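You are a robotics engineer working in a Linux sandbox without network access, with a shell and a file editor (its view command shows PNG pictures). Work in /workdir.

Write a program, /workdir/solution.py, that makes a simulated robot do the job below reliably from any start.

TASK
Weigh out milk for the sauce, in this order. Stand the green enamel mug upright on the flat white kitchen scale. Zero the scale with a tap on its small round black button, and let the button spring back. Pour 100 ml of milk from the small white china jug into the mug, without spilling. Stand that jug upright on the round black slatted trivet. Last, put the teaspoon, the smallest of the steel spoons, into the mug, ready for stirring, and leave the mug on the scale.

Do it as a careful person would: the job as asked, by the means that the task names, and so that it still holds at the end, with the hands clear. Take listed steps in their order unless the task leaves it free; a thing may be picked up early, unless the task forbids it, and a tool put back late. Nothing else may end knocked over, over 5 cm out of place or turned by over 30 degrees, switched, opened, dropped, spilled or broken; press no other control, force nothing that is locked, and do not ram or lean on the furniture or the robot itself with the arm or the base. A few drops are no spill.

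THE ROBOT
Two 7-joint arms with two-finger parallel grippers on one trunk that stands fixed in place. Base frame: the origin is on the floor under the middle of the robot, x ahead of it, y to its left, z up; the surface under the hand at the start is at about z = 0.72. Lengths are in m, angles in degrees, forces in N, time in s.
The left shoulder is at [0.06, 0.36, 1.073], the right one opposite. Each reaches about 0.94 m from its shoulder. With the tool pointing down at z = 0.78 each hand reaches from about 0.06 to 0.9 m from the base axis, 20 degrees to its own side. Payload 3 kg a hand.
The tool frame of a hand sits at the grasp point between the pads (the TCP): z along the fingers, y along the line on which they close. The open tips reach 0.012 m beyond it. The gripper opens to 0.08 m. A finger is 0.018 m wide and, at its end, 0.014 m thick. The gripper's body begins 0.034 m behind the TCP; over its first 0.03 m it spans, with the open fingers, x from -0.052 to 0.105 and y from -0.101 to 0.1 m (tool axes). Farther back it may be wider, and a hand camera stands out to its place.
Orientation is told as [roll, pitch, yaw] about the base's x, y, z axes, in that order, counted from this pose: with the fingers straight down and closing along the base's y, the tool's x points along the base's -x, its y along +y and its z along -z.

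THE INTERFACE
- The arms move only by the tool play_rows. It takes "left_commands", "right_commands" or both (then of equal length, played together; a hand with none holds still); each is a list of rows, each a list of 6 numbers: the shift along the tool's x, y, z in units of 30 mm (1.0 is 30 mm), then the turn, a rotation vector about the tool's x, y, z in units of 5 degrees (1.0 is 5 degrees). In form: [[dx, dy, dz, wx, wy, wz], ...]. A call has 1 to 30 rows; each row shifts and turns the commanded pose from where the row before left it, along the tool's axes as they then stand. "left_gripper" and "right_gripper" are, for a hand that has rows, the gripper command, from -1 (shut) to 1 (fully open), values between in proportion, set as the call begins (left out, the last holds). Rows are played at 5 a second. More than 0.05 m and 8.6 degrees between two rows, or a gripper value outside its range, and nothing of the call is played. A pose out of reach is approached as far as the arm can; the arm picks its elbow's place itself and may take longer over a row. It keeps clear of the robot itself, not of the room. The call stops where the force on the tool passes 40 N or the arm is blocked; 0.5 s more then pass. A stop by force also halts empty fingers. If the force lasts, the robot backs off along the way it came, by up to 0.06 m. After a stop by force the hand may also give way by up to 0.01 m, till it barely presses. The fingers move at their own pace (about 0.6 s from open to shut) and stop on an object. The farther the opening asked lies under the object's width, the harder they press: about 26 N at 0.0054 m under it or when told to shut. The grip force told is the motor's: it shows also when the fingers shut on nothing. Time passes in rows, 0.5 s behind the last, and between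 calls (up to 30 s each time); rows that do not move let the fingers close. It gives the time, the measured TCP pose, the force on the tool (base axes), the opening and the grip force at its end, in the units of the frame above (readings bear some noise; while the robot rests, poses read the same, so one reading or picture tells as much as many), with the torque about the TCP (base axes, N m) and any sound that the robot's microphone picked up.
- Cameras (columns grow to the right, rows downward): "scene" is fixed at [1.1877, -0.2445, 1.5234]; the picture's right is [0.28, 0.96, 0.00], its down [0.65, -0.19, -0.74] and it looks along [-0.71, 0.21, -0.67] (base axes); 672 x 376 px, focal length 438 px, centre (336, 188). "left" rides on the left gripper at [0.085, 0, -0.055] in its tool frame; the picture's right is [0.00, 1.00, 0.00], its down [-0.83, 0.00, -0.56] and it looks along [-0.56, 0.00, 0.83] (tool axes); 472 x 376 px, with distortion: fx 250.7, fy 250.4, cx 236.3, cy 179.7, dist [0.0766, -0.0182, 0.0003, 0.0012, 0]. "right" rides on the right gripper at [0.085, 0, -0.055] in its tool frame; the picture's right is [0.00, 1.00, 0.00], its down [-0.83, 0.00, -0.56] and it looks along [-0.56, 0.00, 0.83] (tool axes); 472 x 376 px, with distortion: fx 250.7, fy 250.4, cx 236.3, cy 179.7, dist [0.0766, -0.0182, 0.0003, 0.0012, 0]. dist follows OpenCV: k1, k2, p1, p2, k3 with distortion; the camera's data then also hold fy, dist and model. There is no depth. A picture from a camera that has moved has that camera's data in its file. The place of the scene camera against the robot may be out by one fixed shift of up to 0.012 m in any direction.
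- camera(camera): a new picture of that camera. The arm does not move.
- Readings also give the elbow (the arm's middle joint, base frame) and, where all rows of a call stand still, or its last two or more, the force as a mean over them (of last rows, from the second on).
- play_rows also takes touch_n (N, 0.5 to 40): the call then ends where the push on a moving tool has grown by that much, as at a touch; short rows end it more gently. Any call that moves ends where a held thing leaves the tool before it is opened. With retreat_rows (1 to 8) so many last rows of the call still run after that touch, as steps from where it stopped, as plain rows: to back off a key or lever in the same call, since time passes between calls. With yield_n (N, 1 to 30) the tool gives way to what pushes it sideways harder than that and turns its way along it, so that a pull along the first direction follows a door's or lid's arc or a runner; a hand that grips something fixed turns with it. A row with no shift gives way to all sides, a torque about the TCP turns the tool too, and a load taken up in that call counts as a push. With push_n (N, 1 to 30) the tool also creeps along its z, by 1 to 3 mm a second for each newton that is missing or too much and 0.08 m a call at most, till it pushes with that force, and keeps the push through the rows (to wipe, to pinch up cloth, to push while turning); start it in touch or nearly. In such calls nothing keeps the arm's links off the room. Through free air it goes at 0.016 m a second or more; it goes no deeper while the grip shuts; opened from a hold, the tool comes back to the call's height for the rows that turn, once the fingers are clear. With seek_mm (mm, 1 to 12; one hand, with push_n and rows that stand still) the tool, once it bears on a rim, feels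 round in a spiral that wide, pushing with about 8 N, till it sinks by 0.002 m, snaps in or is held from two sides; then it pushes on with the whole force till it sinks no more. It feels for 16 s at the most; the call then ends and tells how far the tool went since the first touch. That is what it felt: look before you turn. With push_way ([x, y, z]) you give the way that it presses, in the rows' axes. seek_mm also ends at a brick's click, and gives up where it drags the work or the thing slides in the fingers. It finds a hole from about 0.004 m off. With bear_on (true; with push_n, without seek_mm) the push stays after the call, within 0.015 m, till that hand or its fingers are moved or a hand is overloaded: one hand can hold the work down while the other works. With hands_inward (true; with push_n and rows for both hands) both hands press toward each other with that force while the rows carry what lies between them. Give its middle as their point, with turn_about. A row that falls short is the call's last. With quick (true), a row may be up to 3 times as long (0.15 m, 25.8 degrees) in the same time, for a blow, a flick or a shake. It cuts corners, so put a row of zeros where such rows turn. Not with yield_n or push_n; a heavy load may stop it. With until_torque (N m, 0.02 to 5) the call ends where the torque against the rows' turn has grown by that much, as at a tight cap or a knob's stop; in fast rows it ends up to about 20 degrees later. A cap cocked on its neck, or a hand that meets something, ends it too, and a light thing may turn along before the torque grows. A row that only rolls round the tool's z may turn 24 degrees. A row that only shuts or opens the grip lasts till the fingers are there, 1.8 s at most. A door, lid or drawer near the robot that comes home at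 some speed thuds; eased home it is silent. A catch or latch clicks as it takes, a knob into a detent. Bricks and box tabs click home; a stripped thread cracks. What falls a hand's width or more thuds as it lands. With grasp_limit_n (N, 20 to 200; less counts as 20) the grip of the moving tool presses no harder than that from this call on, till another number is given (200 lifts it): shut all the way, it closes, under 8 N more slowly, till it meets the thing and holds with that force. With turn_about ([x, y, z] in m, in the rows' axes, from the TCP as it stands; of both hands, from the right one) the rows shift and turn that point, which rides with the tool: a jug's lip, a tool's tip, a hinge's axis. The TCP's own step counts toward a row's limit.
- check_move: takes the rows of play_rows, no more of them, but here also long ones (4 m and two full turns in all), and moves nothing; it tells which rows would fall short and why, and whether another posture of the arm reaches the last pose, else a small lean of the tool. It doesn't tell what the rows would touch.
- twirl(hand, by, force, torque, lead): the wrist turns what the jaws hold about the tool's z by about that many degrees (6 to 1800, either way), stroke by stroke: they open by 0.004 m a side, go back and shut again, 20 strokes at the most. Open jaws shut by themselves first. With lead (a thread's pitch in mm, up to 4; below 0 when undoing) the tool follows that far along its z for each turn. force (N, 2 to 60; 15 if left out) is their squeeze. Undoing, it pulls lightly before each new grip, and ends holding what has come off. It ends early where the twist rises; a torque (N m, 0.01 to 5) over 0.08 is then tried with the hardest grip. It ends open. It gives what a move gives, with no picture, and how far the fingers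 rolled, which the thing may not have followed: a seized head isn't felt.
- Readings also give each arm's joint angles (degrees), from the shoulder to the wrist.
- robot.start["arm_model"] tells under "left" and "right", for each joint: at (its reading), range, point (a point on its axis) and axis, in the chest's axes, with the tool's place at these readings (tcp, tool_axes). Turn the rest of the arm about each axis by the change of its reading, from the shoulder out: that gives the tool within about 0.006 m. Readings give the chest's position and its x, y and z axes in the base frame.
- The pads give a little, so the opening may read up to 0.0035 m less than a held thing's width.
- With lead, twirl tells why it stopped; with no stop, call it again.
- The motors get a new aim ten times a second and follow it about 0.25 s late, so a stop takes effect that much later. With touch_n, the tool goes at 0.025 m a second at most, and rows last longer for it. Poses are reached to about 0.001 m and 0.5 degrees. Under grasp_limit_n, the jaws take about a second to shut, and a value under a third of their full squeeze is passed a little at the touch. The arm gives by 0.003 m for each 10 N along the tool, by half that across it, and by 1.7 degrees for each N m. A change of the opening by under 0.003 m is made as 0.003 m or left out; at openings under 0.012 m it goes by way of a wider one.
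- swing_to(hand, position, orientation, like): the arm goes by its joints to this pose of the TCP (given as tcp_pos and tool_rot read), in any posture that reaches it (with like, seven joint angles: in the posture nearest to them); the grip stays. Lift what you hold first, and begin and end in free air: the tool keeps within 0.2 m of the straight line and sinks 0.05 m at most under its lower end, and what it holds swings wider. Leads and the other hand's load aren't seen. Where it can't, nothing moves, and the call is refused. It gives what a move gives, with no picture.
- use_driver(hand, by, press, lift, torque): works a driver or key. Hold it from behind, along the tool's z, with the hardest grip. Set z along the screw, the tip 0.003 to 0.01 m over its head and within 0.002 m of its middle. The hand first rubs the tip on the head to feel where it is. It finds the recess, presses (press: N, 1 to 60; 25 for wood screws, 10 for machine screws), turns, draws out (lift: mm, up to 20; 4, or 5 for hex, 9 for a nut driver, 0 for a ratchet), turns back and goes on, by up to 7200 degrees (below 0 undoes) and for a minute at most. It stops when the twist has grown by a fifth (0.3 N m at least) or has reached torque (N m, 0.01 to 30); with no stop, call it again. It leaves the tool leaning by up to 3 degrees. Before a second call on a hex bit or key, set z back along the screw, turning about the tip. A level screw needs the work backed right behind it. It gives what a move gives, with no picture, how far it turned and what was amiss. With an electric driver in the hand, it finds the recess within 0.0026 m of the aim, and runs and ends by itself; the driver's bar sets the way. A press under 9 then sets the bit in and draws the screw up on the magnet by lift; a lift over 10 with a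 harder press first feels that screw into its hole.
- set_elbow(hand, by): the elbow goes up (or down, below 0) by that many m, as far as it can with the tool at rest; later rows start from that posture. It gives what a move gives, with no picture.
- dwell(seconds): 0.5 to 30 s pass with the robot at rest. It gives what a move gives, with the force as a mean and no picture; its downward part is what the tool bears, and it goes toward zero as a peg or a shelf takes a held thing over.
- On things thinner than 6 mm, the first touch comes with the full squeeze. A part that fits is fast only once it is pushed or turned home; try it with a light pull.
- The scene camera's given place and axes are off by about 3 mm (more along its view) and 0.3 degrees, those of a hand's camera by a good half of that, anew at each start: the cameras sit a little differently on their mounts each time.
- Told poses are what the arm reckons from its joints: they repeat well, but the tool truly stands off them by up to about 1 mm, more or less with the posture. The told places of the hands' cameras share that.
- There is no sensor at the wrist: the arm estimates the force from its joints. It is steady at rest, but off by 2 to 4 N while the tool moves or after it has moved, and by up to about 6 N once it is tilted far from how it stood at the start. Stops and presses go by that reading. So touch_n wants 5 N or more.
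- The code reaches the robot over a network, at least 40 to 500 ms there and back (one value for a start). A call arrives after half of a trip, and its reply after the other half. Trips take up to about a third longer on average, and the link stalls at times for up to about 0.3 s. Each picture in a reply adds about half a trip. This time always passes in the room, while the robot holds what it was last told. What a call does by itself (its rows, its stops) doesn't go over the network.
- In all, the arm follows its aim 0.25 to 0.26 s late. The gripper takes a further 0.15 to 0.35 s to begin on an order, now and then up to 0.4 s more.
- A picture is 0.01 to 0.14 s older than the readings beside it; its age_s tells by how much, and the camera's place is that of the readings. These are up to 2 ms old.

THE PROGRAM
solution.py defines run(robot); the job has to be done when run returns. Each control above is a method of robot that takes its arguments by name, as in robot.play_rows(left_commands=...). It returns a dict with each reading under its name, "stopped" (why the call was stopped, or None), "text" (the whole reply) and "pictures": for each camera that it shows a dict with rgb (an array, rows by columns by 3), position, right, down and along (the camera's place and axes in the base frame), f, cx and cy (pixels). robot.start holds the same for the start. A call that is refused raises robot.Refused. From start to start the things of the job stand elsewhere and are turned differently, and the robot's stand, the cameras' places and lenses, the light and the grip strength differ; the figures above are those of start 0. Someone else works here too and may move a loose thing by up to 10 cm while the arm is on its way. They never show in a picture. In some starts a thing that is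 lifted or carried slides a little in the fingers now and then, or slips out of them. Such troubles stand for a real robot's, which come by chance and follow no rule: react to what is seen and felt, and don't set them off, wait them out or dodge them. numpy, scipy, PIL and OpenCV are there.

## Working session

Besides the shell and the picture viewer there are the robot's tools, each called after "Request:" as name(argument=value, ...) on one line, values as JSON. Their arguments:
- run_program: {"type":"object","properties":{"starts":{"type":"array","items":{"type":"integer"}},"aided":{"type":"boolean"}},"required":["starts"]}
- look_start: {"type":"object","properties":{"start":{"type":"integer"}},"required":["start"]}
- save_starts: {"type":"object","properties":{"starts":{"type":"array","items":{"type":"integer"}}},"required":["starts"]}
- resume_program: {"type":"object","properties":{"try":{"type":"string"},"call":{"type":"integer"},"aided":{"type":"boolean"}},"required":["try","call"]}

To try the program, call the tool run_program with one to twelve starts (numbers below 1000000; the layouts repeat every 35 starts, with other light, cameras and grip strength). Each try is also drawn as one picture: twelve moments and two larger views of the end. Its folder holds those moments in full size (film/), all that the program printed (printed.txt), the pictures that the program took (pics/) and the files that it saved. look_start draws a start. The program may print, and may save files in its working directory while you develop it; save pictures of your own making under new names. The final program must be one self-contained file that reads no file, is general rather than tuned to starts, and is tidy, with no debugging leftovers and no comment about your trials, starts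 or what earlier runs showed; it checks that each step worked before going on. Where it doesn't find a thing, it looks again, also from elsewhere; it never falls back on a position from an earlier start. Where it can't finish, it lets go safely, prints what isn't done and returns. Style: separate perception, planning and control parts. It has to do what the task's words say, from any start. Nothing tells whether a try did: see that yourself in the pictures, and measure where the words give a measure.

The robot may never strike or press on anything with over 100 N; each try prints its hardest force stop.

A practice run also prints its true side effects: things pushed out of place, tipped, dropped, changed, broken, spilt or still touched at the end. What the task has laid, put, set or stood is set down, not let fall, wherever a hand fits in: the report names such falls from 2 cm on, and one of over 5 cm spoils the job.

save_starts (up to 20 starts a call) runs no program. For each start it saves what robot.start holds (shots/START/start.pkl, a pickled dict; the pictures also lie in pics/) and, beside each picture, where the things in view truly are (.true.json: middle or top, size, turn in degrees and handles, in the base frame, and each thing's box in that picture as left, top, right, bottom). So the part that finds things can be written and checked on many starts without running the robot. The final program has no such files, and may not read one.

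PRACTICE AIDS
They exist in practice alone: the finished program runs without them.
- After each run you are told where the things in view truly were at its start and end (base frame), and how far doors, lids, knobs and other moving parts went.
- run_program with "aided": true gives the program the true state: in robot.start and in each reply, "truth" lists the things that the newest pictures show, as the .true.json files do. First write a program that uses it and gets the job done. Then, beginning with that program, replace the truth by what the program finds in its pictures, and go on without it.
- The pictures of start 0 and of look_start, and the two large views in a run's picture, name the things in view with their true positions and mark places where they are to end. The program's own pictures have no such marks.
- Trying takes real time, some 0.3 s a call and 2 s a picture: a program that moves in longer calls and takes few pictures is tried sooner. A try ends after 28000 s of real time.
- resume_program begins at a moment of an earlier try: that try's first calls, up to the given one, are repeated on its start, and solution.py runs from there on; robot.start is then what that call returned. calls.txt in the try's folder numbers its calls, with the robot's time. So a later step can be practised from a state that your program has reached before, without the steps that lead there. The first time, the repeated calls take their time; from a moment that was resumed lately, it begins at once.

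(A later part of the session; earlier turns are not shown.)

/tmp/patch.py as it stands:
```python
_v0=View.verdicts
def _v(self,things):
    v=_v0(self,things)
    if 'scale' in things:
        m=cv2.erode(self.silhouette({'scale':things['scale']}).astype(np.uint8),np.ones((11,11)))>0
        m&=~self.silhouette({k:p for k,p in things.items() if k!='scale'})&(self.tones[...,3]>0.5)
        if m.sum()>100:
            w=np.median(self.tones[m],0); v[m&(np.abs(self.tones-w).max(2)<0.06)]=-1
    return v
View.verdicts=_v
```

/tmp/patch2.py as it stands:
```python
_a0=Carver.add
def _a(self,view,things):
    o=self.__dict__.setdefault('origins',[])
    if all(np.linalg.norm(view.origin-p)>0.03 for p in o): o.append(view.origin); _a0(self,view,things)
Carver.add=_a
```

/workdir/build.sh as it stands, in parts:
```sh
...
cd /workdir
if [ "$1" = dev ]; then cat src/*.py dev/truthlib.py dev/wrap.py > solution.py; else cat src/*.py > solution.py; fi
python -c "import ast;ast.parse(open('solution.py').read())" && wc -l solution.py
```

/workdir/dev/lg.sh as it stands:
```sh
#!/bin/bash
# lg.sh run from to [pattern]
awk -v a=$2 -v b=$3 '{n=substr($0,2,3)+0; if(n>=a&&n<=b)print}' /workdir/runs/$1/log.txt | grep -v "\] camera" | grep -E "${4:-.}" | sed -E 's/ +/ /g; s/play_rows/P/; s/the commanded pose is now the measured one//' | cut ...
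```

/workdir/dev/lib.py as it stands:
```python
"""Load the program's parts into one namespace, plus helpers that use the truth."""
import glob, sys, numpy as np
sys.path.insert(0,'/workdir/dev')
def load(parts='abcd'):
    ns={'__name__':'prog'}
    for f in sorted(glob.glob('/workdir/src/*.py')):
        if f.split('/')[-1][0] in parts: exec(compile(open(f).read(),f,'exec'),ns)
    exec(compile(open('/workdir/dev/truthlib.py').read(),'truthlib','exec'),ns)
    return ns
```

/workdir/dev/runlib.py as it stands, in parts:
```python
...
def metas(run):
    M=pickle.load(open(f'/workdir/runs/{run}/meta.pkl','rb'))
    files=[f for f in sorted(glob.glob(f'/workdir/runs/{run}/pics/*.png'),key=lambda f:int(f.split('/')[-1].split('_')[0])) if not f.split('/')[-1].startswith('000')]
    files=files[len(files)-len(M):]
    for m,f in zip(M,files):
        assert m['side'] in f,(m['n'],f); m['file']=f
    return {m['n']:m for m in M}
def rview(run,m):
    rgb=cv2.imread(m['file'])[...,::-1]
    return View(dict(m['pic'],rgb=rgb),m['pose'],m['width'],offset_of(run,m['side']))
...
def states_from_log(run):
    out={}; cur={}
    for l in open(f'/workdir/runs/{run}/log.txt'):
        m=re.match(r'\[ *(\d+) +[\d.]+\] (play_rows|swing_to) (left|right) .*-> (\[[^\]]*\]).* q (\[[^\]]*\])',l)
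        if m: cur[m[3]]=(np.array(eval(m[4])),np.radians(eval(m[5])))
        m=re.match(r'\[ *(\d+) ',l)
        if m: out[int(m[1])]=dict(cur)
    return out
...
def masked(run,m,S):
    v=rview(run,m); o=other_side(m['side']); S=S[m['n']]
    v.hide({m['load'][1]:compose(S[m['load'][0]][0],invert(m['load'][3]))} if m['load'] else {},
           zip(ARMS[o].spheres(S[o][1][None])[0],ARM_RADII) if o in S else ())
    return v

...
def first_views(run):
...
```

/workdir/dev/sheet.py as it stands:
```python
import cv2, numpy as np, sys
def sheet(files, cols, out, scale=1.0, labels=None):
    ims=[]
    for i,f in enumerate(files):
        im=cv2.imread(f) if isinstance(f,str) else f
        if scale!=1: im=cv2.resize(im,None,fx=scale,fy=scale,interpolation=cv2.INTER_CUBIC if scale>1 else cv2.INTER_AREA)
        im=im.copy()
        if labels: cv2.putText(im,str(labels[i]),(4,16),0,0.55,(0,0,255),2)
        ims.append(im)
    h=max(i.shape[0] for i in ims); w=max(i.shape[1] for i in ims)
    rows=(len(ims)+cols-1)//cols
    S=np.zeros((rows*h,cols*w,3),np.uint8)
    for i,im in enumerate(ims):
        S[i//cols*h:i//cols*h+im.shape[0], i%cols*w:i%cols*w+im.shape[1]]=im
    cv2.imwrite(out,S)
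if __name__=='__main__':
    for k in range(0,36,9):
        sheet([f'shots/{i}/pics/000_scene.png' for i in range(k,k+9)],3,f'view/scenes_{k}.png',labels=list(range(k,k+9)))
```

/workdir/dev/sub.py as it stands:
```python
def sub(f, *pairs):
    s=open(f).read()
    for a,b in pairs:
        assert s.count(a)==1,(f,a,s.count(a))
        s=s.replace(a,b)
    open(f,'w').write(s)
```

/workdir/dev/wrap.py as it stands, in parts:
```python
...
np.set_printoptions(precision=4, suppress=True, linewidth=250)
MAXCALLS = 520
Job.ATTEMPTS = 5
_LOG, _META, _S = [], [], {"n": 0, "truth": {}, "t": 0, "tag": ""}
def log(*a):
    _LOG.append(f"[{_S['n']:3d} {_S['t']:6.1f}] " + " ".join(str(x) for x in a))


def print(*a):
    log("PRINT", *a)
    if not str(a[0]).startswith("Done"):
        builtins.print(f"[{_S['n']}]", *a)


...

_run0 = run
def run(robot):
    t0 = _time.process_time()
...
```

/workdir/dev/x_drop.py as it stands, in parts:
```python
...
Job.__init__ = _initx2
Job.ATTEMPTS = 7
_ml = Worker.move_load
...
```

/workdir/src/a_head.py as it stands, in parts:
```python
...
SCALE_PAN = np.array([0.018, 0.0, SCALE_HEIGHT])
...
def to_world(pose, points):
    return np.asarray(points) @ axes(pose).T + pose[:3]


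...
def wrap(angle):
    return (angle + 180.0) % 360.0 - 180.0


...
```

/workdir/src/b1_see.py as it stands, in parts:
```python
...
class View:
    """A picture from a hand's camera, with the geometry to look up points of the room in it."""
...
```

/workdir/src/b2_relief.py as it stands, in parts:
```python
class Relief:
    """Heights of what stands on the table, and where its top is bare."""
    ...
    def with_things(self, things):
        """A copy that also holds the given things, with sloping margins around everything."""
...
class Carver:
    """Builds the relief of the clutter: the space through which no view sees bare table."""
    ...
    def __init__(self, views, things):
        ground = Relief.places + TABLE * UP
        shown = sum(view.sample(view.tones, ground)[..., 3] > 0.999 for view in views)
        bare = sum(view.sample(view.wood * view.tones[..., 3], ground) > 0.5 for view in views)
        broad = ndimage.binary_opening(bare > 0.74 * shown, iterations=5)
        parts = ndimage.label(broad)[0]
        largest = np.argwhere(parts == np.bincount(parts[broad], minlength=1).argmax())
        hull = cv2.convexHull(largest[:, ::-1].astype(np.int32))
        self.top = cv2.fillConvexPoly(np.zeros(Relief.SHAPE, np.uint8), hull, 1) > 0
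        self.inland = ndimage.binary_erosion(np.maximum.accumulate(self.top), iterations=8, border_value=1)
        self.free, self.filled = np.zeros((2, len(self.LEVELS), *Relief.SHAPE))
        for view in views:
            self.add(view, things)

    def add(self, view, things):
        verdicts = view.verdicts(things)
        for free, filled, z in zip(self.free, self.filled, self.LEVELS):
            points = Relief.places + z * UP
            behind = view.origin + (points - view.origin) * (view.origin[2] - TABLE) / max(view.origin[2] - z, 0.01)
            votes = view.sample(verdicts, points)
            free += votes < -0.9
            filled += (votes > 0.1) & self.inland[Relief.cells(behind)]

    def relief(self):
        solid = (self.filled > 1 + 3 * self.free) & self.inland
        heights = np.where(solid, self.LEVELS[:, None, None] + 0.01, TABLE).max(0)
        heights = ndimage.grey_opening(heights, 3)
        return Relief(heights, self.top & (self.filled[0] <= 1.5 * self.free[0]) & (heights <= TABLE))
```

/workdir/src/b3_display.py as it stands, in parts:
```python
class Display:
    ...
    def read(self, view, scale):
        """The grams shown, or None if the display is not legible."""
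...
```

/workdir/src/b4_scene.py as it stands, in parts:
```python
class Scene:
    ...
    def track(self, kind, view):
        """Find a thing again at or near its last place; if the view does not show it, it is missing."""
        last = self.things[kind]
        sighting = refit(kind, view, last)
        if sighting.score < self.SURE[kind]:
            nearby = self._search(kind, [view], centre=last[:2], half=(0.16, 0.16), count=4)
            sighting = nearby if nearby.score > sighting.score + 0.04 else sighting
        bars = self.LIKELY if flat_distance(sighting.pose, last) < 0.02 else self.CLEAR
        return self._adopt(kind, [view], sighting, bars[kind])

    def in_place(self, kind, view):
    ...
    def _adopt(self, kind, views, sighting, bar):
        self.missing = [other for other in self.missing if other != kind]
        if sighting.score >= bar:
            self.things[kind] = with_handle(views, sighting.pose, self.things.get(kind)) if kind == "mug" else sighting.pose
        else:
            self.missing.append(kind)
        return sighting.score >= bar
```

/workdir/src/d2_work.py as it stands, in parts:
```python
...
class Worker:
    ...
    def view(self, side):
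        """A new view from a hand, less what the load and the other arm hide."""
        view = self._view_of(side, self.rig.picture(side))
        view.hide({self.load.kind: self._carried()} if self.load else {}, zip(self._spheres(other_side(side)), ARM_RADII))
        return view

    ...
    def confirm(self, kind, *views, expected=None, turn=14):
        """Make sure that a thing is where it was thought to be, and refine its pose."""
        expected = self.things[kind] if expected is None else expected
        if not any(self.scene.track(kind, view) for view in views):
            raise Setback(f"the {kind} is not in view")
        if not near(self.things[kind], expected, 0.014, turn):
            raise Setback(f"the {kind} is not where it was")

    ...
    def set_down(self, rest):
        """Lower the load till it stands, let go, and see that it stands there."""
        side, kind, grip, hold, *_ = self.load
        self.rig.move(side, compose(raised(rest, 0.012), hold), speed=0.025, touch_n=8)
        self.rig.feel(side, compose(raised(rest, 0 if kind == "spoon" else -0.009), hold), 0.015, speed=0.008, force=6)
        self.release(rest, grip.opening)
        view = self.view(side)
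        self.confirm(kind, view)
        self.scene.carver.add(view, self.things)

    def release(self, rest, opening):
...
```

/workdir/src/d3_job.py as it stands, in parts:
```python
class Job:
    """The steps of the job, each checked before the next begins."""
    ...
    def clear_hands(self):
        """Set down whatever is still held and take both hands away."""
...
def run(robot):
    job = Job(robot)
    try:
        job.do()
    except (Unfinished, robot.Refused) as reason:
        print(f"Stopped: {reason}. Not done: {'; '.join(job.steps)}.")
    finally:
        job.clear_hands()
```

View /workdir/view/a.png

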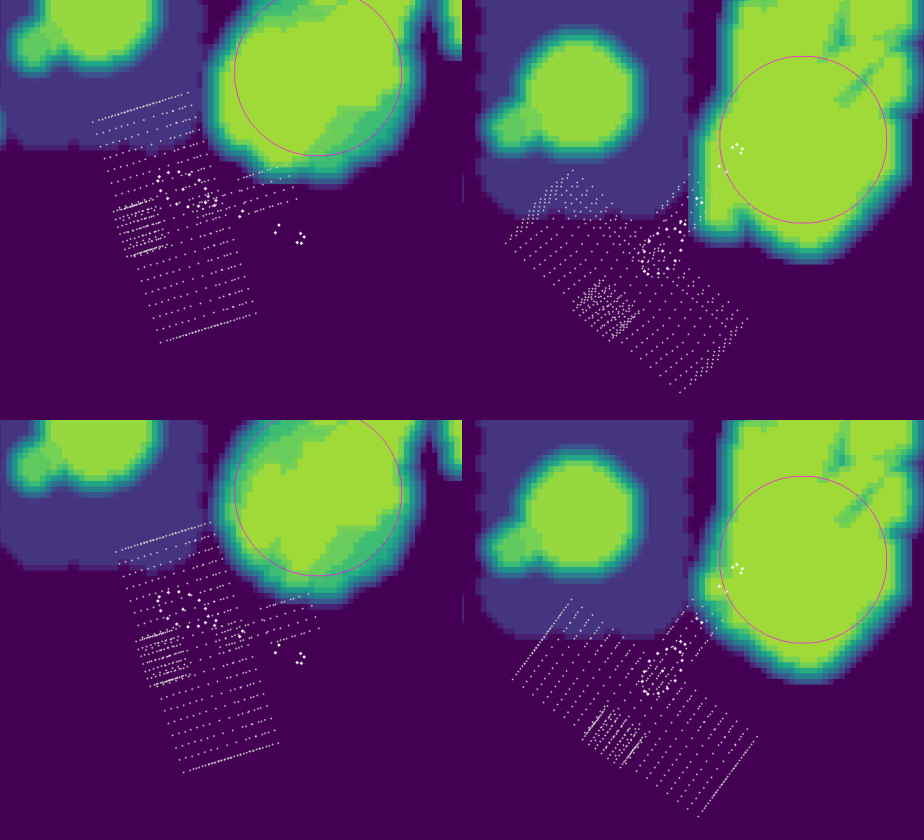

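```bash
cd /workdir/dev && cat > t_rel3.py <<'E'
from runlib import *
import os
V0,A0=View.verdicts,Carver.add
exec(open("/tmp/patch.py").read()); exec(open("/tmp/patch2.py").read()); V1,A1=View.verdicts,Carver.add
res={}
for run in sorted(r for r in os.listdir('../runs') if r[:3] in ('026',)):
    M=metas(run); ks=list(M); first=next(k for k in ks if len(M[k]['things'])==5)
    L=open(f'/workdir/runs/{run}/log.txt').read(); S=states_from_log(run)
    seen={int(a) for a in re.findall(r'\[ *(\d+) +[\d.]+\] +SEE ',L)}
    weighs={int(a) for a in re.findall(r'\[ *(\d+) +[\d.]+\] +SEE scale',L)}&{int(a) for a in re.findall(r'\[ *(\d+) +[\d.]+\] +READ',L)}
    sv=first_views(run)+[rview(run,M[k]) for k in ks if 4<k<first]
    views={k:masked(run,M[k],S) for k in seen if k>=first and k in M}
    after=lambda k:M[min([j for j in ks if j>k] or [k])]['things']
    pan=to_world(M[first]['things']['scale'],SCALE_PAN); P=Relief.places
    rim=lambda dx,dy,r:(lambda d:(d<r)&(d>r-0.012))(np.hypot(P[...,0]-pan[0]-dx,P[...,1]-pan[1]-dy))
    bowl=rim(-0.068,-0.195,0.075)&(P[...,0]<pan[0]-0.03); ladle=rim(-0.097,0.255,0.04)
    zone=(P[...,0]<pan[0])&(P[...,0]>pan[0]-0.35)&(np.abs(P[...,1]-pan[1])<0.33)
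    out=[]
    for name,V,A,use in (('old',V0,A0,weighs),('dedupe',V0,A1,weighs),('all',V0,A1,set(views)),('all+scale',V1,A1,set(views))):
        View.verdicts,Carver.add=V,A
        c=Carver(sv,M[first]['things'])
        for k in sorted(use): c.add(views[k],after(k))
        r=c.relief().with_things({})
        out.append(f"{name} {(r.heights[bowl]<0.78).mean():.2f} {(r.heights[ladle]<0.75).mean():.2f} {((r.heights>0.74)&zone).sum()*0.25:4.0f}")
    print(run[4:],*out,sep=' | ',flush=True)
E
OMP_NUM_THREADS=1 python t_rel3.py
```

```text
start105 | old 0.00 0.17  496 | dedupe 0.00 0.17  457 | all 0.00 0.17  432 | all+scale 0.00 0.17  432
start106 | old 0.00 0.37  429 | dedupe 0.00 0.37  419 | all 0.00 0.37  396 | all+scale 0.00 0.37  380
start107 | old 0.00 0.27  491 | dedupe 0.00 0.27  468 | all 0.00 0.27  448 | all+scale 0.00 0.27  436
start108 | old 0.00 0.17  463 | dedupe 0.00 0.17  463 | all 0.00 0.17  468 | all+scale 0.00 0.17  465
start110 | old 0.00 0.40  444 | dedupe 0.00 0.40  413 | all 0.00 0.38  400 | all+scale 0.00 0.38  396
start111 | old 0.00 0.38  408 | dedupe 0.00 0.38  405 | all 0.00 0.35  419 | all+scale 0.00 0.35  409
start113 | old 0.00 0.18  528 | dedupe 0.00 0.18  480 | all 0.00 0.18  492 | all+scale 0.00 0.18  463
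start120 | old 0.00 0.36  530 | dedupe 0.00 0.36  427 | all 0.00 0.38  408 | all+scale 0.00 0.38  402
start122 | old 0.00 0.33  487 | dedupe 0.00 0.33  442 | all 0.00 0.33  415 | all+scale 0.00 0.33  408
start125 | old 0.00 0.25  498 | dedupe 0.00 0.25  454 | all 0.00 0.27  448 | all+scale 0.00 0.27  445
start128 | old 0.00 0.35  478 | dedupe 0.00 0.35  420 | all 0.00 0.35  423 | all+scale 0.00 0.35  414
start130 | old 0.00 0.40  406 | dedupe 0.00 0.40  404 | all 0.00 0.40  386 | all+scale 0.00 0.40  377
```

```bash
cd /workdir && python - <<'E'
import sys; sys.path.insert(0,'dev')
from sub import sub
sub('src/b2_relief.py',
('''        self.free, self.filled = np.zeros((2, len(self.LEVELS), *Relief.SHAPE))
''','''        self.free, self.filled = np.zeros((2, len(self.LEVELS), *Relief.SHAPE))
        self.viewpoints = []
'''),
('''    def add(self, view, things):
''','''    def add(self, view, things):
        """Count a view's votes, unless one from the same place has been counted."""
        if any(np.linalg.norm(view.origin - point) < 0.03 for point in self.viewpoints):
            return
        self.viewpoints.append(view.origin)
'''))
sub('src/b4_scene.py',
('''        return self._adopt(kind, [view], sighting, bars[kind])
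''','''        if not self._adopt(kind, [view], sighting, bars[kind]):
            return False
        self.carver.add(view, self.things)
        return True
'''))
sub('src/d2_work.py',
('''        view = self.view(side)
        self.confirm(kind, view)
        self.scene.carver.add(view, self.things)
''','''        self.confirm(kind, self.view(side))
'''))
sub('src/d3_job.py',
('''            self.scene.carver.add(view, self.things)
''',''),
('''    except (Unfinished, robot.Refused) as reason:
        print(f"Stopped: {reason}. Not done: {'; '.join(job.steps)}.")
    finally:
        job.clear_hands()
''','''    except Exception as reason:  # whatever ends the job, the hands are still cleared
        print(f"Stopped: {reason}. Not done: {'; '.join(job.steps)}.")
    job.clear_hands()
'''))
sub('dev/wrap.py',
('''_run0 = run
''','''_do0 = Job.do
def _do(self):
    try:
        _do0(self)
    except Unfinished:
        raise
    except Exception:
        builtins.print(traceback.format_exc()[-1500:]); log(traceback.format_exc())
        raise
Job.do = _do

_run0 = run
'''),("Job.ATTEMPTS = 5","Job.ATTEMPTS = 7"),("MAXCALLS = 520","MAXCALLS = 600"))
E
./build.sh dev
```

```text
2125 solution.py
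```

Request:
run_program(starts=[108,120,130,125,141,142,144,146,149,152,154,156], aided=true)

```text
start 108: the program ran to its end; ended at 417 s after 214 calls; force stops 0; side effects: none; picture: runs/027_start108/film.png
truly, at the start (base frame, m): enamel mug middle [0.507, 0.169, 0.76], turned -43.0 degrees; kitchen scale pan top [0.843, 0.045, 0.738], turned -90.0 degrees; kitchen scale tare button middle [0.739, -0.01, 0.739], slid to -0.0 (shut 0.0, open 0.002); milk jug middle [0.548, -0.135, 0.77], turned -133.0 degrees; trivet top [0.561, -0.372, 0.738], turned -139.0 degrees; teaspoon middle [0.595, 0.276, 0.727], turned -172.0 degrees; trivet middle [0.561, -0.372, 0.729], turned -139.0 degrees
truly, at the end (base frame, m): enamel mug middle [0.813, 0.069, 0.778], turned 100.0 degrees; kitchen scale pan top [0.843, 0.045, 0.738], turned -90.0 degrees; kitchen scale tare button middle [0.739, -0.01, 0.739], slid to -0.0 (shut 0.0, open 0.002); milk jug middle [0.575, -0.405, 0.788], turned 0.0 degrees; teaspoon middle [0.823, 0.044, 0.794], turned 140.0 degrees
truly, parts that move: kitchen scale tare button slides from 0 (shut) to 2 (open) mm: -0 at the start, -0 to -0 on the way, -0 at the end; dial turns from 0 (shut) to 355 (open) degrees: 0 at the start, 0 to 0 on the way, 0 at the end; left table drawer slides from 0 (shut) to 320 (open) mm: 0 at the start, 0 to 0 on the way, 0 at the end; right table drawer slides from 0 (shut) to 320 (open) mm: -0 at the start, -0 to -0 on the way, -0 at the end
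[178] Trying again: the jug is not where it was.
left: [] milk 103 t 417.3 calls 214 cpu 110

start 120: the program ran to its end; ended at 336 s after 127 calls; force stops 0; side effects: milk jug tipped; spilled 177 ml or g; something was spilt; picture: runs/027_start120/film.png
truly, at the start (base frame, m): enamel mug middle [0.348, 0.216, 0.76], turned -93.0 degrees; kitchen scale pan top [0.693, 0.195, 0.738], turned -90.0 degrees; kitchen scale tare button middle [0.589, 0.14, 0.739], slid to -0.0 (shut 0.0, open 0.002); milk jug middle [0.372, -0.246, 0.77], turned -76.0 degrees; trivet top [0.484, -0.43, 0.738], turned 7.0 degrees; teaspoon middle [0.326, 0.473, 0.727], turned 82.0 degrees; ladle middle [0.71, 0.45, 0.764], turned 180.0 degrees; groundnut bowl middle [0.625, 0.0, 0.754], turned 180.0 degrees; serving spoon middle [0.71, 0.35, 0.731], turned 180.0 degrees
truly, at the end (base frame, m): enamel mug middle [0.68, 0.205, 0.778], turned 121.0 degrees; kitchen scale pan top [0.693, 0.195, 0.738], turned -90.0 degrees; kitchen scale tare button middle [0.589, 0.14, 0.739], slid to -0.0 (shut 0.0, open 0.002); milk jug middle [0.4, -0.199, 0.749], turned -10.0 degrees; trivet top [0.484, -0.43, 0.738], turned 7.0 degrees; teaspoon middle [0.326, 0.473, 0.727], turned 82.0 degrees; trivet middle [0.484, -0.43, 0.729], turned 7.0 degrees
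truly, parts that move: kitchen scale tare button slides from 0 (shut) to 2 (open) mm: -0 at the start, -0 to -0 on the way, -0 at the end; front left ring knob turns from 0 (shut) to 160 (open) degrees: 0 at the start, 0 to 0 on the way, 0 at the end
[85] Trying again: the jug slipped out.
[127] Stopped: cannot find the jug. Not done: pour 100 ml of milk; stand the jug on the trivet; put the teaspoon into the mug; see that all is in place.
left: ['pour 100 ml of milk', 'stand the jug on the trivet', 'put the teaspoon into the mug', 'see that all is in place'] milk 0 t 335.9 calls 127 cpu 118

start 130: the program ran to its end; ended at 556 s after 259 calls; force stops 0; side effects: none; picture: runs/027_start130/film.png
truly, at the start (base frame, m): enamel mug middle [0.344, 0.096, 0.76], turned -28.0 degrees; kitchen scale pan top [0.643, 0.195, 0.738], turned -90.0 degrees; kitchen scale tare button middle [0.539, 0.14, 0.739], slid to -0.0 (shut 0.0, open 0.002); milk jug middle [0.294, -0.169, 0.77], turned -168.0 degrees; trivet top [0.318, -0.333, 0.738], turned -178.0 degrees; teaspoon middle [0.288, 0.536, 0.727], turned 0.0 degrees; groundnut bowl middle [0.575, 0.0, 0.754], turned 180.0 degrees; ladle middle [0.66, 0.45, 0.764], turned 180.0 degrees; serving spoon middle [0.66, 0.35, 0.731], turned 180.0 degrees; mortar middle [0.725, -0.025, 0.765], turned 180.0 degrees; kitchen scale middle [0.625, 0.195, 0.729], turned -90.0 degrees; trivet middle [0.318, -0.333, 0.729], turned -178.0 degrees; salt dish middle [0.685, -0.17, 0.743], turned 180.0 degrees
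truly, at the end (base frame, m): enamel mug middle [0.628, 0.209, 0.778], turned 117.0 degrees; kitchen scale pan top [0.643, 0.195, 0.738], turned -90.0 degrees; kitchen scale tare button middle [0.539, 0.14, 0.739], slid to -0.0 (shut 0.0, open 0.002); milk jug middle [0.325, -0.305, 0.788], turned 0.0 degrees; trivet top [0.318, -0.333, 0.738], turned -178.0 degrees; teaspoon middle [0.623, 0.21, 0.796], turned -63.0 degrees; trivet middle [0.318, -0.333, 0.729], turned -178.0 degrees; ladle middle [0.66, 0.45, 0.764], turned 180.0 degrees
truly, parts that move: kitchen scale tare button slides from 0 (shut) to 2 (open) mm: -0 at the start, -0 to -0 on the way, -0 at the end; front left ring knob turns from 0 (shut) to 160 (open) degrees: 0 at the start, 0 to 0 on the way, 0 at the end; dial turns from 0 (shut) to 355 (open) degrees: 0 at the start, 0 to 0 on the way, 0 at the end
[194] Trying again: the spoon slipped out.
[218] Trying again: the spoon slipped out.
left: [] milk 104 t 555.7 calls 259 cpu 114

start 125: the program ran to its end; ended at 520 s after 229 calls; force stops 0; side effects: none; picture: runs/027_start125/film.png
truly, at the start (base frame, m): enamel mug middle [0.415, 0.244, 0.76], turned 168.0 degrees; kitchen scale pan top [0.793, 0.095, 0.738], turned -90.0 degrees; kitchen scale tare button middle [0.689, 0.04, 0.739], slid to -0.0 (shut 0.0, open 0.002); milk jug middle [0.707, -0.256, 0.77], turned -89.0 degrees; trivet top [0.454, -0.417, 0.738], turned -3.0 degrees; teaspoon middle [0.487, 0.358, 0.727], turned 155.0 degrees; groundnut bowl middle [0.725, -0.1, 0.754], turned 180.0 degrees; mortar middle [0.875, -0.125, 0.765], turned 180.0 degrees; salt dish middle [0.835, -0.27, 0.743], turned 180.0 degrees; ladle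 middle [0.81, 0.35, 0.764], turned 180.0 degrees; kitchen scale middle [0.775, 0.095, 0.729], turned -90.0 degrees
truly, at the end (base frame, m): enamel mug middle [0.779, 0.106, 0.778], turned 117.0 degrees; kitchen scale pan top [0.793, 0.095, 0.738], turned -90.0 degrees; kitchen scale tare button middle [0.689, 0.04, 0.739], slid to -0.0 (shut 0.0, open 0.002); milk jug middle [0.468, -0.416, 0.788], turned 0.0 degrees; trivet top [0.454, -0.417, 0.738], turned -3.0 degrees; teaspoon middle [0.797, 0.081, 0.795], turned 141.0 degrees; trivet middle [0.454, -0.417, 0.729], turned -3.0 degrees
truly, parts that move: kitchen scale tare button slides from 0 (shut) to 2 (open) mm: -0 at the start, -0 to -0 on the way, -0 at the end; dial turns from 0 (shut) to 355 (open) degrees: 0 at the start, 0 to 0 on the way, 0 at the end; front left ring knob turns from 0 (shut) to 160 (open) degrees: 0 at the start, 0 to 0 on the way, 0 at the end
left: [] milk 102 t 520.1 calls 229 cpu 109

start 141: the program ran to its end; ended at 487 s after 246 calls; force stops 0; side effects: none; picture: runs/027_start141/film.png
truly, at the start (base frame, m): enamel mug middle [0.288, 0.118, 0.76], turned -169.0 degrees; kitchen scale pan top [0.643, 0.095, 0.738], turned -90.0 degrees; kitchen scale tare button middle [0.539, 0.04, 0.739], slid to -0.0 (shut 0.0, open 0.002); milk jug middle [0.317, -0.043, 0.77], turned 20.0 degrees; trivet top [0.367, -0.466, 0.738], turned 143.0 degrees; teaspoon middle [0.423, 0.247, 0.727], turned -112.0 degrees; groundnut bowl middle [0.575, -0.1, 0.754], turned 180.0 degrees; mortar middle [0.725, -0.125, 0.765], turned 180.0 degrees; ladle middle [0.66, 0.35, 0.764], turned 180.0 degrees; salt dish middle [0.685, -0.27, 0.743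], turned 180.0 degrees; serving spoon middle [0.66, 0.25, 0.731], turned 180.0 degrees; kitchen scale middle [0.625, 0.095, 0.729], turned -90.0 degrees; bowl of boiled managu middle [0.655, -0.45, 0.76], turned 180.0 degrees; utensil crock middle [0.9, 0.22, 0.8], turned 180.0 degrees; pestle middle [0.775, 0.08, 0.739], turned -85.0 degrees
truly, at the end (base frame, m): enamel mug middle [0.629, 0.108, 0.778], turned 118.0 degrees; kitchen scale pan top [0.643, 0.095, 0.738], turned -90.0 degrees; kitchen scale tare button middle [0.539, 0.04, 0.739], slid to -0.0 (shut 0.0, open 0.002); milk jug middle [0.38, -0.473, 0.788], turned -30.0 degrees; trivet top [0.367, -0.466, 0.738], turned 143.0 degrees; teaspoon middle [0.637, 0.112, 0.795], turned -102.0 degrees; trivet middle [0.367, -0.466, 0.729], turned 143.0 degrees
truly, parts that move: kitchen scale tare button slides from 0 (shut) to 2 (open) mm: -0 at the start, -0 to -0 on the way, -0 at the end; dial turns from 0 (shut) to 355 (open) degrees: 0 at the start, 0 to 0 on the way, 0 at the end; front left ring knob turns from 0 (shut) to 160 (open) degrees: 0 at the start, 0 to 0 on the way, 0 at the end; back left ring knob turns from 0 (shut) to 160 (open) degrees: 0 at the start, 0 to 0 on the way, 0 at the end
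[18] Trying again: the mug is not where it was.
[209] Trying again: the spoon slipped out.
left: [] milk 104 t 486.8 calls 246 cpu 97

start 142: the program ran to its end; ended at 440 s after 214 calls; force stops 0; side effects: none; picture: runs/027_start142/film.png
truly, at the start (base frame, m): enamel mug middle [0.412, 0.072, 0.76], turned 117.0 degrees; kitchen scale pan top [0.743, 0.145, 0.738], turned -90.0 degrees; kitchen scale tare button middle [0.639, 0.09, 0.739], slid to -0.0 (shut 0.0, open 0.002); milk jug middle [0.367, -0.09, 0.77], turned -114.0 degrees; trivet top [0.447, -0.326, 0.738], turned 138.0 degrees; teaspoon middle [0.399, 0.33, 0.727], turned 122.0 degrees; groundnut bowl middle [0.675, -0.05, 0.754], turned 180.0 degrees; trivet middle [0.447, -0.326, 0.729], turned 138.0 degrees; salt dish middle [0.785, -0.22, 0.743], turned 180.0 degrees; ladle middle [0.76, 0.4, 0.764], turned 180.0 degrees; mortar middle [0.825, -0.075, 0.765], turned 180.0 degrees; serving spoon middle [0.76, 0.3, 0.731], turned 180.0 degrees; bowl of boiled managu middle [0.755, -0.4, 0.76], turned 180.0 degrees; kitchen scale middle [0.725, 0.145, 0.729], turned -90.0 degrees
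truly, at the end (base frame, m): enamel mug middle [0.728, 0.157, 0.778], turned 120.0 degrees; kitchen scale pan top [0.743, 0.145, 0.738], turned -90.0 degrees; kitchen scale tare button middle [0.639, 0.09, 0.739], slid to -0.0 (shut 0.0, open 0.002); milk jug middle [0.467, -0.323, 0.788], turned 0.0 degrees; teaspoon middle [0.744, 0.128, 0.796], turned 120.0 degrees; trivet middle [0.447, -0.326, 0.729], turned 138.0 degrees
truly, parts that move: kitchen scale tare button slides from 0 (shut) to 2 (open) mm: -0 at the start, -0 to -0 on the way, -0 at the end; dial turns from 0 (shut) to 355 (open) degrees: 0 at the start, 0 to 0 on the way, 0 at the end
left: [] milk 103 t 440.3 calls 214 cpu 99

start 144: the program ran to its end; ended at 471 s after 244 calls; force stops 0; side effects: none; picture: runs/027_start144/film.png
truly, at the start (base frame, m): enamel mug middle [0.251, 0.006, 0.76], turned 102.0 degrees; kitchen scale pan top [0.643, 0.145, 0.738], turned -90.0 degrees; kitchen scale tare button middle [0.539, 0.09, 0.739], slid to -0.0 (shut 0.0, open 0.002); milk jug middle [0.399, -0.056, 0.77], turned -11.0 degrees; trivet top [0.405, -0.33, 0.738], turned -53.0 degrees; teaspoon middle [0.271, 0.421, 0.727], turned -111.0 degrees; kitchen scale middle [0.625, 0.145, 0.729], turned -90.0 degrees; mortar middle [0.725, -0.075, 0.765], turned 180.0 degrees; serving spoon middle [0.66, 0.3, 0.731], turned 180.0 degrees; salt dish middle [0.685, -0.22, 0.743], turned 180.0 degrees; ladle middle [0.66, 0.4, 0.764], turned 180.0 degrees; groundnut bowl middle [0.575, -0.05, 0.754], turned 180.0 degrees; bowl of boiled managu middle [0.655, -0.4, 0.76], turned 180.0 degrees; pestle middle [0.775, 0.13, 0.739], turned -85.0 degrees; lid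 middle [0.835, -0.465, 0.823], turned -100.0 degrees
truly, at the end (base frame, m): enamel mug middle [0.632, 0.16, 0.778], turned 116.0 degrees; kitchen scale pan top [0.643, 0.145, 0.738], turned -90.0 degrees; kitchen scale tare button middle [0.539, 0.09, 0.739], slid to -0.0 (shut 0.0, open 0.002); milk jug middle [0.423, -0.327, 0.788], turned 0.0 degrees; teaspoon middle [0.64, 0.163, 0.795], turned -99.0 degrees; trivet middle [0.405, -0.33, 0.729], turned -53.0 degrees; ladle middle [0.66, 0.4, 0.764], turned 180.0 degrees
truly, parts that move: kitchen scale tare button slides from 0 (shut) to 2 (open) mm: -0 at the start, -0 to -0 on the way, -0 at the end; left table drawer slides from 0 (shut) to 320 (open) mm: 0 at the start, 0 to 0 on the way, 0 at the end; right table drawer slides from 0 (shut) to 320 (open) mm: -0 at the start, -0 to -0 on the way, -0 at the end; dial turns from 0 (shut) to 355 (open) degrees: 0 at the start, 0 to 0 on the way, 0 at the end
[18] Trying again: the mug is not where it was.
[210] Trying again: the spoon is not where it was.
left: [] milk 104 t 471.3 calls 244 cpu 133

start 146: the program ran to its end; ended at 528 s after 243 calls; force stops 0; side effects: none; picture: runs/027_start146/film.png
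truly, at the start (base frame, m): enamel mug middle [0.266, 0.133, 0.76], turned -99.0 degrees; kitchen scale pan top [0.643, 0.195, 0.738], turned -90.0 degrees; kitchen scale tare button middle [0.539, 0.14, 0.739], slid to -0.0 (shut 0.0, open 0.002); milk jug middle [0.413, 0.049, 0.77], turned -94.0 degrees; trivet top [0.38, -0.248, 0.738], turned -176.0 degrees; teaspoon middle [0.274, 0.546, 0.727], turned 74.0 degrees; groundnut bowl middle [0.575, 0.0, 0.754], turned 180.0 degrees; mortar middle [0.725, -0.025, 0.765], turned 180.0 degrees; ladle middle [0.66, 0.45, 0.764], turned 180.0 degrees; salt dish middle [0.685, -0.17, 0.743], turned 180.0 degrees; kitchen scale middle [0.625, 0.195, 0.729], turned -90.0 degrees; serving spoon middle [0.66, 0.35, 0.731], turned 180.0 degrees; trivet middle [0.38, -0.248, 0.729], turned -176.0 degrees; pestle middle [0.775, 0.18, 0.739], turned -85.0 degrees
truly, at the end (base frame, m): enamel mug middle [0.628, 0.206, 0.778], turned 119.0 degrees; kitchen scale pan top [0.643, 0.195, 0.738], turned -90.0 degrees; kitchen scale tare button middle [0.539, 0.14, 0.739], slid to -0.0 (shut 0.0, open 0.002); milk jug middle [0.395, -0.258, 0.788], turned -30.0 degrees; trivet top [0.38, -0.248, 0.738], turned -176.0 degrees; teaspoon middle [0.627, 0.209, 0.796], turned -57.0 degrees; ladle middle [0.66, 0.45, 0.764], turned 180.0 degrees; trivet middle [0.38, -0.248, 0.729], turned -176.0 degrees
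truly, parts that move: kitchen scale tare button slides from 0 (shut) to 2 (open) mm: -0 at the start, -0 to -0 on the way, -0 at the end; front left ring knob turns from 0 (shut) to 160 (open) degrees: 0 at the start, 0 to 0 on the way, 0 at the end; dial turns from 0 (shut) to 355 (open) degrees: 0 at the start, 0 to 0 on the way, 0 at the end
[194] Trying again: the spoon slipped out.
[208] Trying again: the spoon is not where it was.
left: [] milk 102 t 528.0 calls 243 cpu 118

start 149: the program ran to its end; ended at 604 s after 347 calls; force stops 0; side effects: none; picture: runs/027_start149/film.png
truly, at the start (base frame, m): enamel mug middle [0.426, -0.059, 0.76], turned 77.0 degrees; kitchen scale pan top [0.743, 0.045, 0.738], turned -90.0 degrees; kitchen scale tare button middle [0.639, -0.01, 0.739], slid to -0.0 (shut 0.0, open 0.002); milk jug middle [0.462, -0.18, 0.77], turned 180.0 degrees; trivet top [0.391, -0.339, 0.738], turned -84.0 degrees; teaspoon middle [0.38, 0.344, 0.727], turned 127.0 degrees; groundnut bowl middle [0.675, -0.15, 0.754], turned 180.0 degrees; trivet middle [0.391, -0.339, 0.729], turned -84.0 degrees; ladle middle [0.76, 0.3, 0.764], turned 180.0 degrees; salt dish middle [0.785, -0.32, 0.743], turned 180.0 degrees; mortar middle [0.825, -0.175, 0.765], turned 180.0 degrees; serving spoon middle [0.76, 0.2, 0.731], turned 180.0 degrees; kitchen scale middle [0.725, 0.045, 0.729], turned -90.0 degrees
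truly, at the end (base frame, m): enamel mug middle [0.728, 0.059, 0.778], turned 121.0 degrees; kitchen scale pan top [0.743, 0.045, 0.738], turned -90.0 degrees; kitchen scale tare button middle [0.639, -0.01, 0.739], slid to -0.0 (shut 0.0, open 0.002); milk jug middle [0.406, -0.338, 0.788], turned 0.0 degrees; trivet top [0.391, -0.339, 0.738], turned -84.0 degrees; teaspoon middle [0.742, 0.033, 0.794], turned 120.0 degrees; trivet middle [0.391, -0.339, 0.729], turned -84.0 degrees
truly, parts that move: kitchen scale tare button slides from 0 (shut) to 2 (open) mm: -0 at the start, -0 to -0 on the way, -0 at the end; dial turns from 0 (shut) to 355 (open) degrees: 0 at the start, 0 to 0 on the way, 0 at the end
[128] Trying again: the mug is not under the jug.
left: [] milk 104 t 604.1 calls 347 cpu 151

start 152: the program ran to its end; ended at 476 s after 239 calls; force stops 0; side effects: none; picture: runs/027_start152/film.png
truly, at the start (base frame, m): enamel mug middle [0.392, 0.177, 0.76], turned 156.0 degrees; kitchen scale pan top [0.693, 0.095, 0.738], turned -90.0 degrees; kitchen scale tare button middle [0.589, 0.04, 0.739], slid to -0.0 (shut 0.0, open 0.002); milk jug middle [0.389, 0.015, 0.77], turned 42.0 degrees; trivet top [0.397, -0.405, 0.738], turned 99.0 degrees; teaspoon middle [0.426, 0.4, 0.727], turned -5.0 degrees; groundnut bowl middle [0.625, -0.1, 0.754], turned 180.0 degrees; ladle middle [0.71, 0.35, 0.764], turned 180.0 degrees; mortar middle [0.775, -0.125, 0.765], turned 180.0 degrees; salt dish middle [0.735, -0.27, 0.743], turned 180.0 degrees; serving spoon middle [0.71, 0.25, 0.731], turned 180.0 degrees; bowl of boiled managu middle [0.705, -0.45, 0.76], turned 180.0 degrees; kitchen scale middle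 [0.675, 0.095, 0.729], turned -90.0 degrees
truly, at the end (base frame, m): enamel mug middle [0.682, 0.11, 0.778], turned 115.0 degrees; kitchen scale pan top [0.693, 0.095, 0.738], turned -90.0 degrees; kitchen scale tare button middle [0.589, 0.04, 0.739], slid to -0.0 (shut 0.0, open 0.002); milk jug middle [0.411, -0.406, 0.788], turned 0.0 degrees; trivet top [0.397, -0.405, 0.738], turned 99.0 degrees; teaspoon middle [0.677, 0.091, 0.794], turned 40.0 degrees; trivet middle [0.397, -0.405, 0.729], turned 99.0 degrees
truly, parts that move: kitchen scale tare button slides from 0 (shut) to 2 (open) mm: -0 at the start, -0 to -0 on the way, -0 at the end; dial turns from 0 (shut) to 355 (open) degrees: 0 at the start, 0 to 0 on the way, 0 at the end; front left ring knob turns from 0 (shut) to 160 (open) degrees: 0 at the start, 0 to 0 on the way, 0 at the end
[51] Trying again: the mug is not where it was.
left: [] milk 103 t 475.8 calls 239 cpu 120

start 154: the program ran to its end; ended at 410 s after 221 calls; force stops 0; side effects: none; picture: runs/027_start154/film.png
truly, at the start (base frame, m): enamel mug middle [0.293, 0.13, 0.76], turned 148.0 degrees; kitchen scale pan top [0.643, 0.195, 0.738], turned -90.0 degrees; kitchen scale tare button middle [0.539, 0.14, 0.739], slid to -0.0 (shut 0.0, open 0.002); milk jug middle [0.376, -0.157, 0.77], turned -107.0 degrees; trivet top [0.4, -0.387, 0.738], turned 39.0 degrees; teaspoon middle [0.389, 0.412, 0.727], turned -137.0 degrees; ladle middle [0.66, 0.45, 0.764], turned 180.0 degrees; serving spoon middle [0.66, 0.35, 0.731], turned 180.0 degrees; kitchen scale middle [0.625, 0.195, 0.729], turned -90.0 degrees; salt dish middle [0.685, -0.17, 0.743], turned 180.0 degrees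; groundnut bowl middle [0.575, 0.0, 0.754], turned 180.0 degrees; bowl of boiled managu middle [0.655, -0.35, 0.76], turned 180.0 degrees; mortar middle [0.725, -0.025, 0.765], turned 180.0 degrees
truly, at the end (base frame, m): enamel mug middle [0.627, 0.207, 0.778], turned 125.0 degrees; kitchen scale pan top [0.643, 0.195, 0.738], turned -90.0 degrees; kitchen scale tare button middle [0.539, 0.14, 0.739], slid to -0.0 (shut 0.0, open 0.002); milk jug middle [0.401, -0.404, 0.788], turned -90.0 degrees; teaspoon middle [0.636, 0.211, 0.797], turned -115.0 degrees; trivet middle [0.4, -0.387, 0.729], turned 39.0 degrees; ladle middle [0.66, 0.45, 0.764], turned 180.0 degrees
truly, parts that move: kitchen scale tare button slides from 0 (shut) to 2 (open) mm: -0 at the start, -0 to -0 on the way, -0 at the end; front left ring knob turns from 0 (shut) to 160 (open) degrees: 0 at the start, 0 to 0 on the way, 0 at the end; dial turns from 0 (shut) to 355 (open) degrees: 0 at the start, 0 to 0 on the way, 0 at the end
[183] Trying again: the spoon slipped out.
left: [] milk 104 t 410.0 calls 221 cpu 104

start 156: the program ran to its end; ended at 368 s after 191 calls; force stops 0; side effects: none; picture: runs/027_start156/film.png
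truly, at the start (base frame, m): enamel mug middle [0.499, 0.316, 0.76], turned 90.0 degrees; kitchen scale pan top [0.693, 0.095, 0.738], turned -90.0 degrees; kitchen scale tare button middle [0.589, 0.04, 0.739], slid to -0.0 (shut 0.0, open 0.002); milk jug middle [0.295, -0.074, 0.77], turned 92.0 degrees; trivet top [0.432, -0.394, 0.738], turned -179.0 degrees; teaspoon middle [0.368, 0.289, 0.727], turned -83.0 degrees; ladle middle [0.71, 0.35, 0.764], turned 180.0 degrees; mortar middle [0.775, -0.125, 0.765], turned 180.0 degrees; groundnut bowl middle [0.625, -0.1, 0.754], turned 180.0 degrees; serving spoon middle [0.71, 0.25, 0.731], turned 180.0 degrees; salt dish middle [0.735, -0.27, 0.743], turned 180.0 degrees; kitchen scale middle [0.675, 0.095, 0.729], turned -90.0 degrees; pestle middle [0.825, 0.08, 0.739], turned -85.0 degrees
truly, at the end (base frame, m): enamel mug middle [0.681, 0.109, 0.778], turned 112.0 degrees; kitchen scale pan top [0.693, 0.095, 0.738], turned -90.0 degrees; kitchen scale tare button middle [0.589, 0.04, 0.739], slid to -0.0 (shut 0.0, open 0.002); milk jug middle [0.414, -0.403, 0.788], turned -150.0 degrees; teaspoon middle [0.687, 0.078, 0.796], turned 100.0 degrees; trivet middle [0.432, -0.394, 0.729], turned -179.0 degrees
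truly, parts that move: kitchen scale tare button slides from 0 (shut) to 2 (open) mm: -0 at the start, -0 to -0 on the way, -0 at the end; dial turns from 0 (shut) to 355 (open) degrees: 0 at the start, 0 to 0 on the way, 0 at the end; front left ring knob turns from 0 (shut) to 160 (open) degrees: 0 at the start, 0 to 0 on the way, 0 at the end
left: [] milk 103 t 367.8 calls 191 cpu 79
```

```bash
cd /workdir && W=250 dev/lg.sh 027_start120 66 92 | sed -E 's/ q \[[^]]*\]//'; grep -c "slipped" runs/02[467]*/log.txt | grep -v ":0"; grep -h "slipped out\|has slid\|taken anew" runs/0[12]*/log.txt | sed -E 's/.*again: //' | sort | uniq -c
```

```text
[ 66 186.6] swing_to left 0 {} -> [0.5861, 0.254, 1.0, -0.2, -17.8, -40.5] w 0.0 g 20.6 F [1.2, -0.4, -1.3] 
[ 66 186.6] PLAN left 0.9 of 12 [-16. -2. 26. 137. 20. 31. -45.]
[ 67 188.4] P left 5 {'left_gripper': 1.0} -> [0.5869, 0.2535, 0.8999, -0.1, -17.6, -40.7] w 0.08 g 0.0 F [1.2, -0.4, 0.9] 
[ 68 188.4] SEE scale 0.79 [ 0.6772 0.1939 0.72 0. -0. -0.5825] err [ 2.2 -1.1 0. ] [ 0. 0. -0.6] tilt 0
[ 68 188.4] SEE mug 0.65 [ 0.6872 0.1925 0.738 0. 0. 126. ] err [-1.1 1.2 0. ] [0. 0. 5.] tilt 0
[ 68 188.4] READ 0
[ 68 188.4] PRINT Done: zero the scale
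[ 69 188.4] SEE scale 0.8 [ 0.6772 0.1937 0.72 0. -0. -0.602 ] err [ 2.2 -1.3 0. ] [ 0. 0. -0.6] tilt 0
[ 69 188.4] SEE mug 0.65 [ 0.6873 0.1926 0.738 0. 0. 126. ] err [-1. 1.3 0. ] [0. 0. 5.] tilt 0
[ 69 188.4] READ 0
[ 70 193.5] P left 7 {} -> [0.5867, 0.2535, 1.0002, -0.1, -17.7, -40.7] w 0.08 g 0.1 F [0.7, 0.1, -1.6] 
[ 71 197.3] swing_to left 0 {} -> [0.367, -0.229, 1.0003, 0.0, 0.0, 103.7] w 0.08 g 0.1 F [3.2, 0.7, 0.5] 
[ 71 197.3] PLAN left 5.6 of 8 [0. 0. 0.086 0. 0. 0. ] [ 10. 46. 68. 94. -45. 72. -169.]
[ 72 199.1] P left 5 {'left_gripper': 1.0} -> [0.3674, -0.2277, 0.9058, 0.1, 0.0, 103.8] w 0.08 g 0.0 F [1.4, 0.5, 0.8] 
[ 73 199.1] SEE jug 0.91 [ 0.3681 -0.2286 0.72 0. -0. 103.74 ] err [0.4 0.4 0. ] [ 0. 0. -0.3] tilt 0
[ 74 201.8] P left 6 {'left_gripper': 1.0} -> [0.3682, -0.2281, 0.8417, 0.1, 0.0, 103.7] w 0.08 g 0.1 F [1.9, 1.0, 2.4] 
[ 75 201.8] SEE jug 0.9 [ 0.3684 -0.228 0.72 0. -0. 103.7549] err [0.7 1. 0. ] [ 0. 0. -0.2] tilt 0
[ 76 205.4] P left 10 {'touch_n': 8} -> [0.3687, -0.2281, 0.806, 0.1, 0.0, 103.8] w 0.08 g 0.1 F [2.1, -0.2, 1.1] 
[ 77 207.4] P left 4 {'left_gripper': -1.0} -> [0.3685, -0.2277, 0.8061, 0.0, 0.1, 103.7] w 0.0607 g 27.3 F [1.1, -0.9, 0.9] 
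[ 78 207.4] HOLD jug 0.77 [-0.001 -0. 0.0854 0. -0.4403 -0. ] err [0.7 0.5 0.7] [ 0. 0.5 -0.3] tilt 0
[ 79 209.8] P left 5 {} -> [0.3689, -0.2274, 0.826, 0.0, 0.0, 103.7] w 0.0607 g 27.0 F [1.8, -0.6, -5.9] 
[ 80 209.8] HOLD jug 0.93 [-0.001 -0. 0.0854 0. -0.4403 -0. ] err [0. 1. 0.6] [ 0. 0.4 -0.3] tilt 0
[ 81 215.4] P left 22 {} -> [0.3864, -0.0142, 0.8265, 0.0, 0.0, 132.7] w 0.0306 g 0.0 F [1.5, -0.2, 0.1] STOP stopped in row 15 (left hand): the held thing left the tool; 
[ 81 215.4] move short [ -0.3009 -0.2068 -0.098 0. 0. -56.3649]
[ 82 217.2] dwell right 0 {'seconds': 1.0} -> [0.3606, -0.4497, 1.1299, 19.7, 14.0, 0.2] w 0.08 g 0.1 F [-0.4, 1.4, -0.2] 
[ 83 217.2] HOLD jug 0.16 [-0.001 -0. 0.0854 0. -0.4403 0. ] err [ 33.3 176.8 -30.6] [ 0. 96.4 -37.3] tilt 96
[ 84 220.3] P left 4 {'left_gripper': 1.0} -> [0.3864, -0.0142, 0.8265, 0.0, 0.0, 132.7] w 0.08 g 0.1 F [0.8, -0.1, 0.7] 
[ 85 223.5] P left 12 {} -> [0.3863, -0.0145, 0.9264, 0.0, 0.0, 132.7] w 0.08 g 0.0 F [2.3, 0.2, -2.5] 
[ 85 223.5] PRINT Trying again: the jug slipped out.
[ 86 225.7] P left 6 {} -> [0.3863, -0.0139, 1.0002, 0.0, 0.0, 132.7] w 0.08 g 0.1 F [0.3, -0.8, -0.4] 
[ 87 228.3] swing_to left 0 {} -> [0.4476, 0.2993, 1.0858, -28.4, 12.9, -110.2] w 0.08 g 0.1 F [3.4, -1.1, -1.1] 
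[ 88 231.1] swing_to left 0 {} -> [0.3592, 0.4503, 1.1302, -19.9, 13.9, 0.2] w 0.08 g 0.1 F [3.3, -1.1, 1.4] 
[ 89 234.5] swing_to right 0 {} -> [0.3878, -0.0122, 1.0001, -0.2, 24.1, 46.6] w 0.08 g 0.0 F [1.5, 0.5, -1.5] 
[ 89 234.5] PLAN right 0.0 of 12 [-22. 23. 75. 117. -18. 82. 16.]
[ 90 236.4] P right 4 {'right_gripper': 1.0} -> [0.3884, -0.012, 0.9304, 0.4, 24.4, 46.7] w 0.08 g 0.1 F [1.4, 1.9, 0.0] 
[ 91 236.4] SEE jug 0.46 [ 0.3875 -0.1768 0.72 0. -0. 59.0159] err [ 34.7 13.9 -51.6] [ 0. 96. -111.] tilt 96
[ 92 240.1] P right 6 {} -> [0.3886, -0.012, 0.9995, 0.2, 24.3, 46.7] w 0.08 g 0.0 F [1.2, 0.6, -1.1] 
runs/024_start88/log.txt:1
runs/024_start99/log.txt:1
runs/026_start105/log.txt:1
runs/026_start111/log.txt:1
runs/026_start120/log.txt:1
runs/026_start122/log.txt:4
runs/027_start120/log.txt:1
runs/027_start130/log.txt:2
runs/027_start141/log.txt:1
runs/027_start146/log.txt:1
runs/027_start154/log.txt:1
      3 the jug has to be taken anew.
      5 the jug slipped out.
      4 the mug has to be taken anew.
      1 the mug slipped out.
      1 the spoon has to be taken anew.
     41 the spoon slipped out.
```

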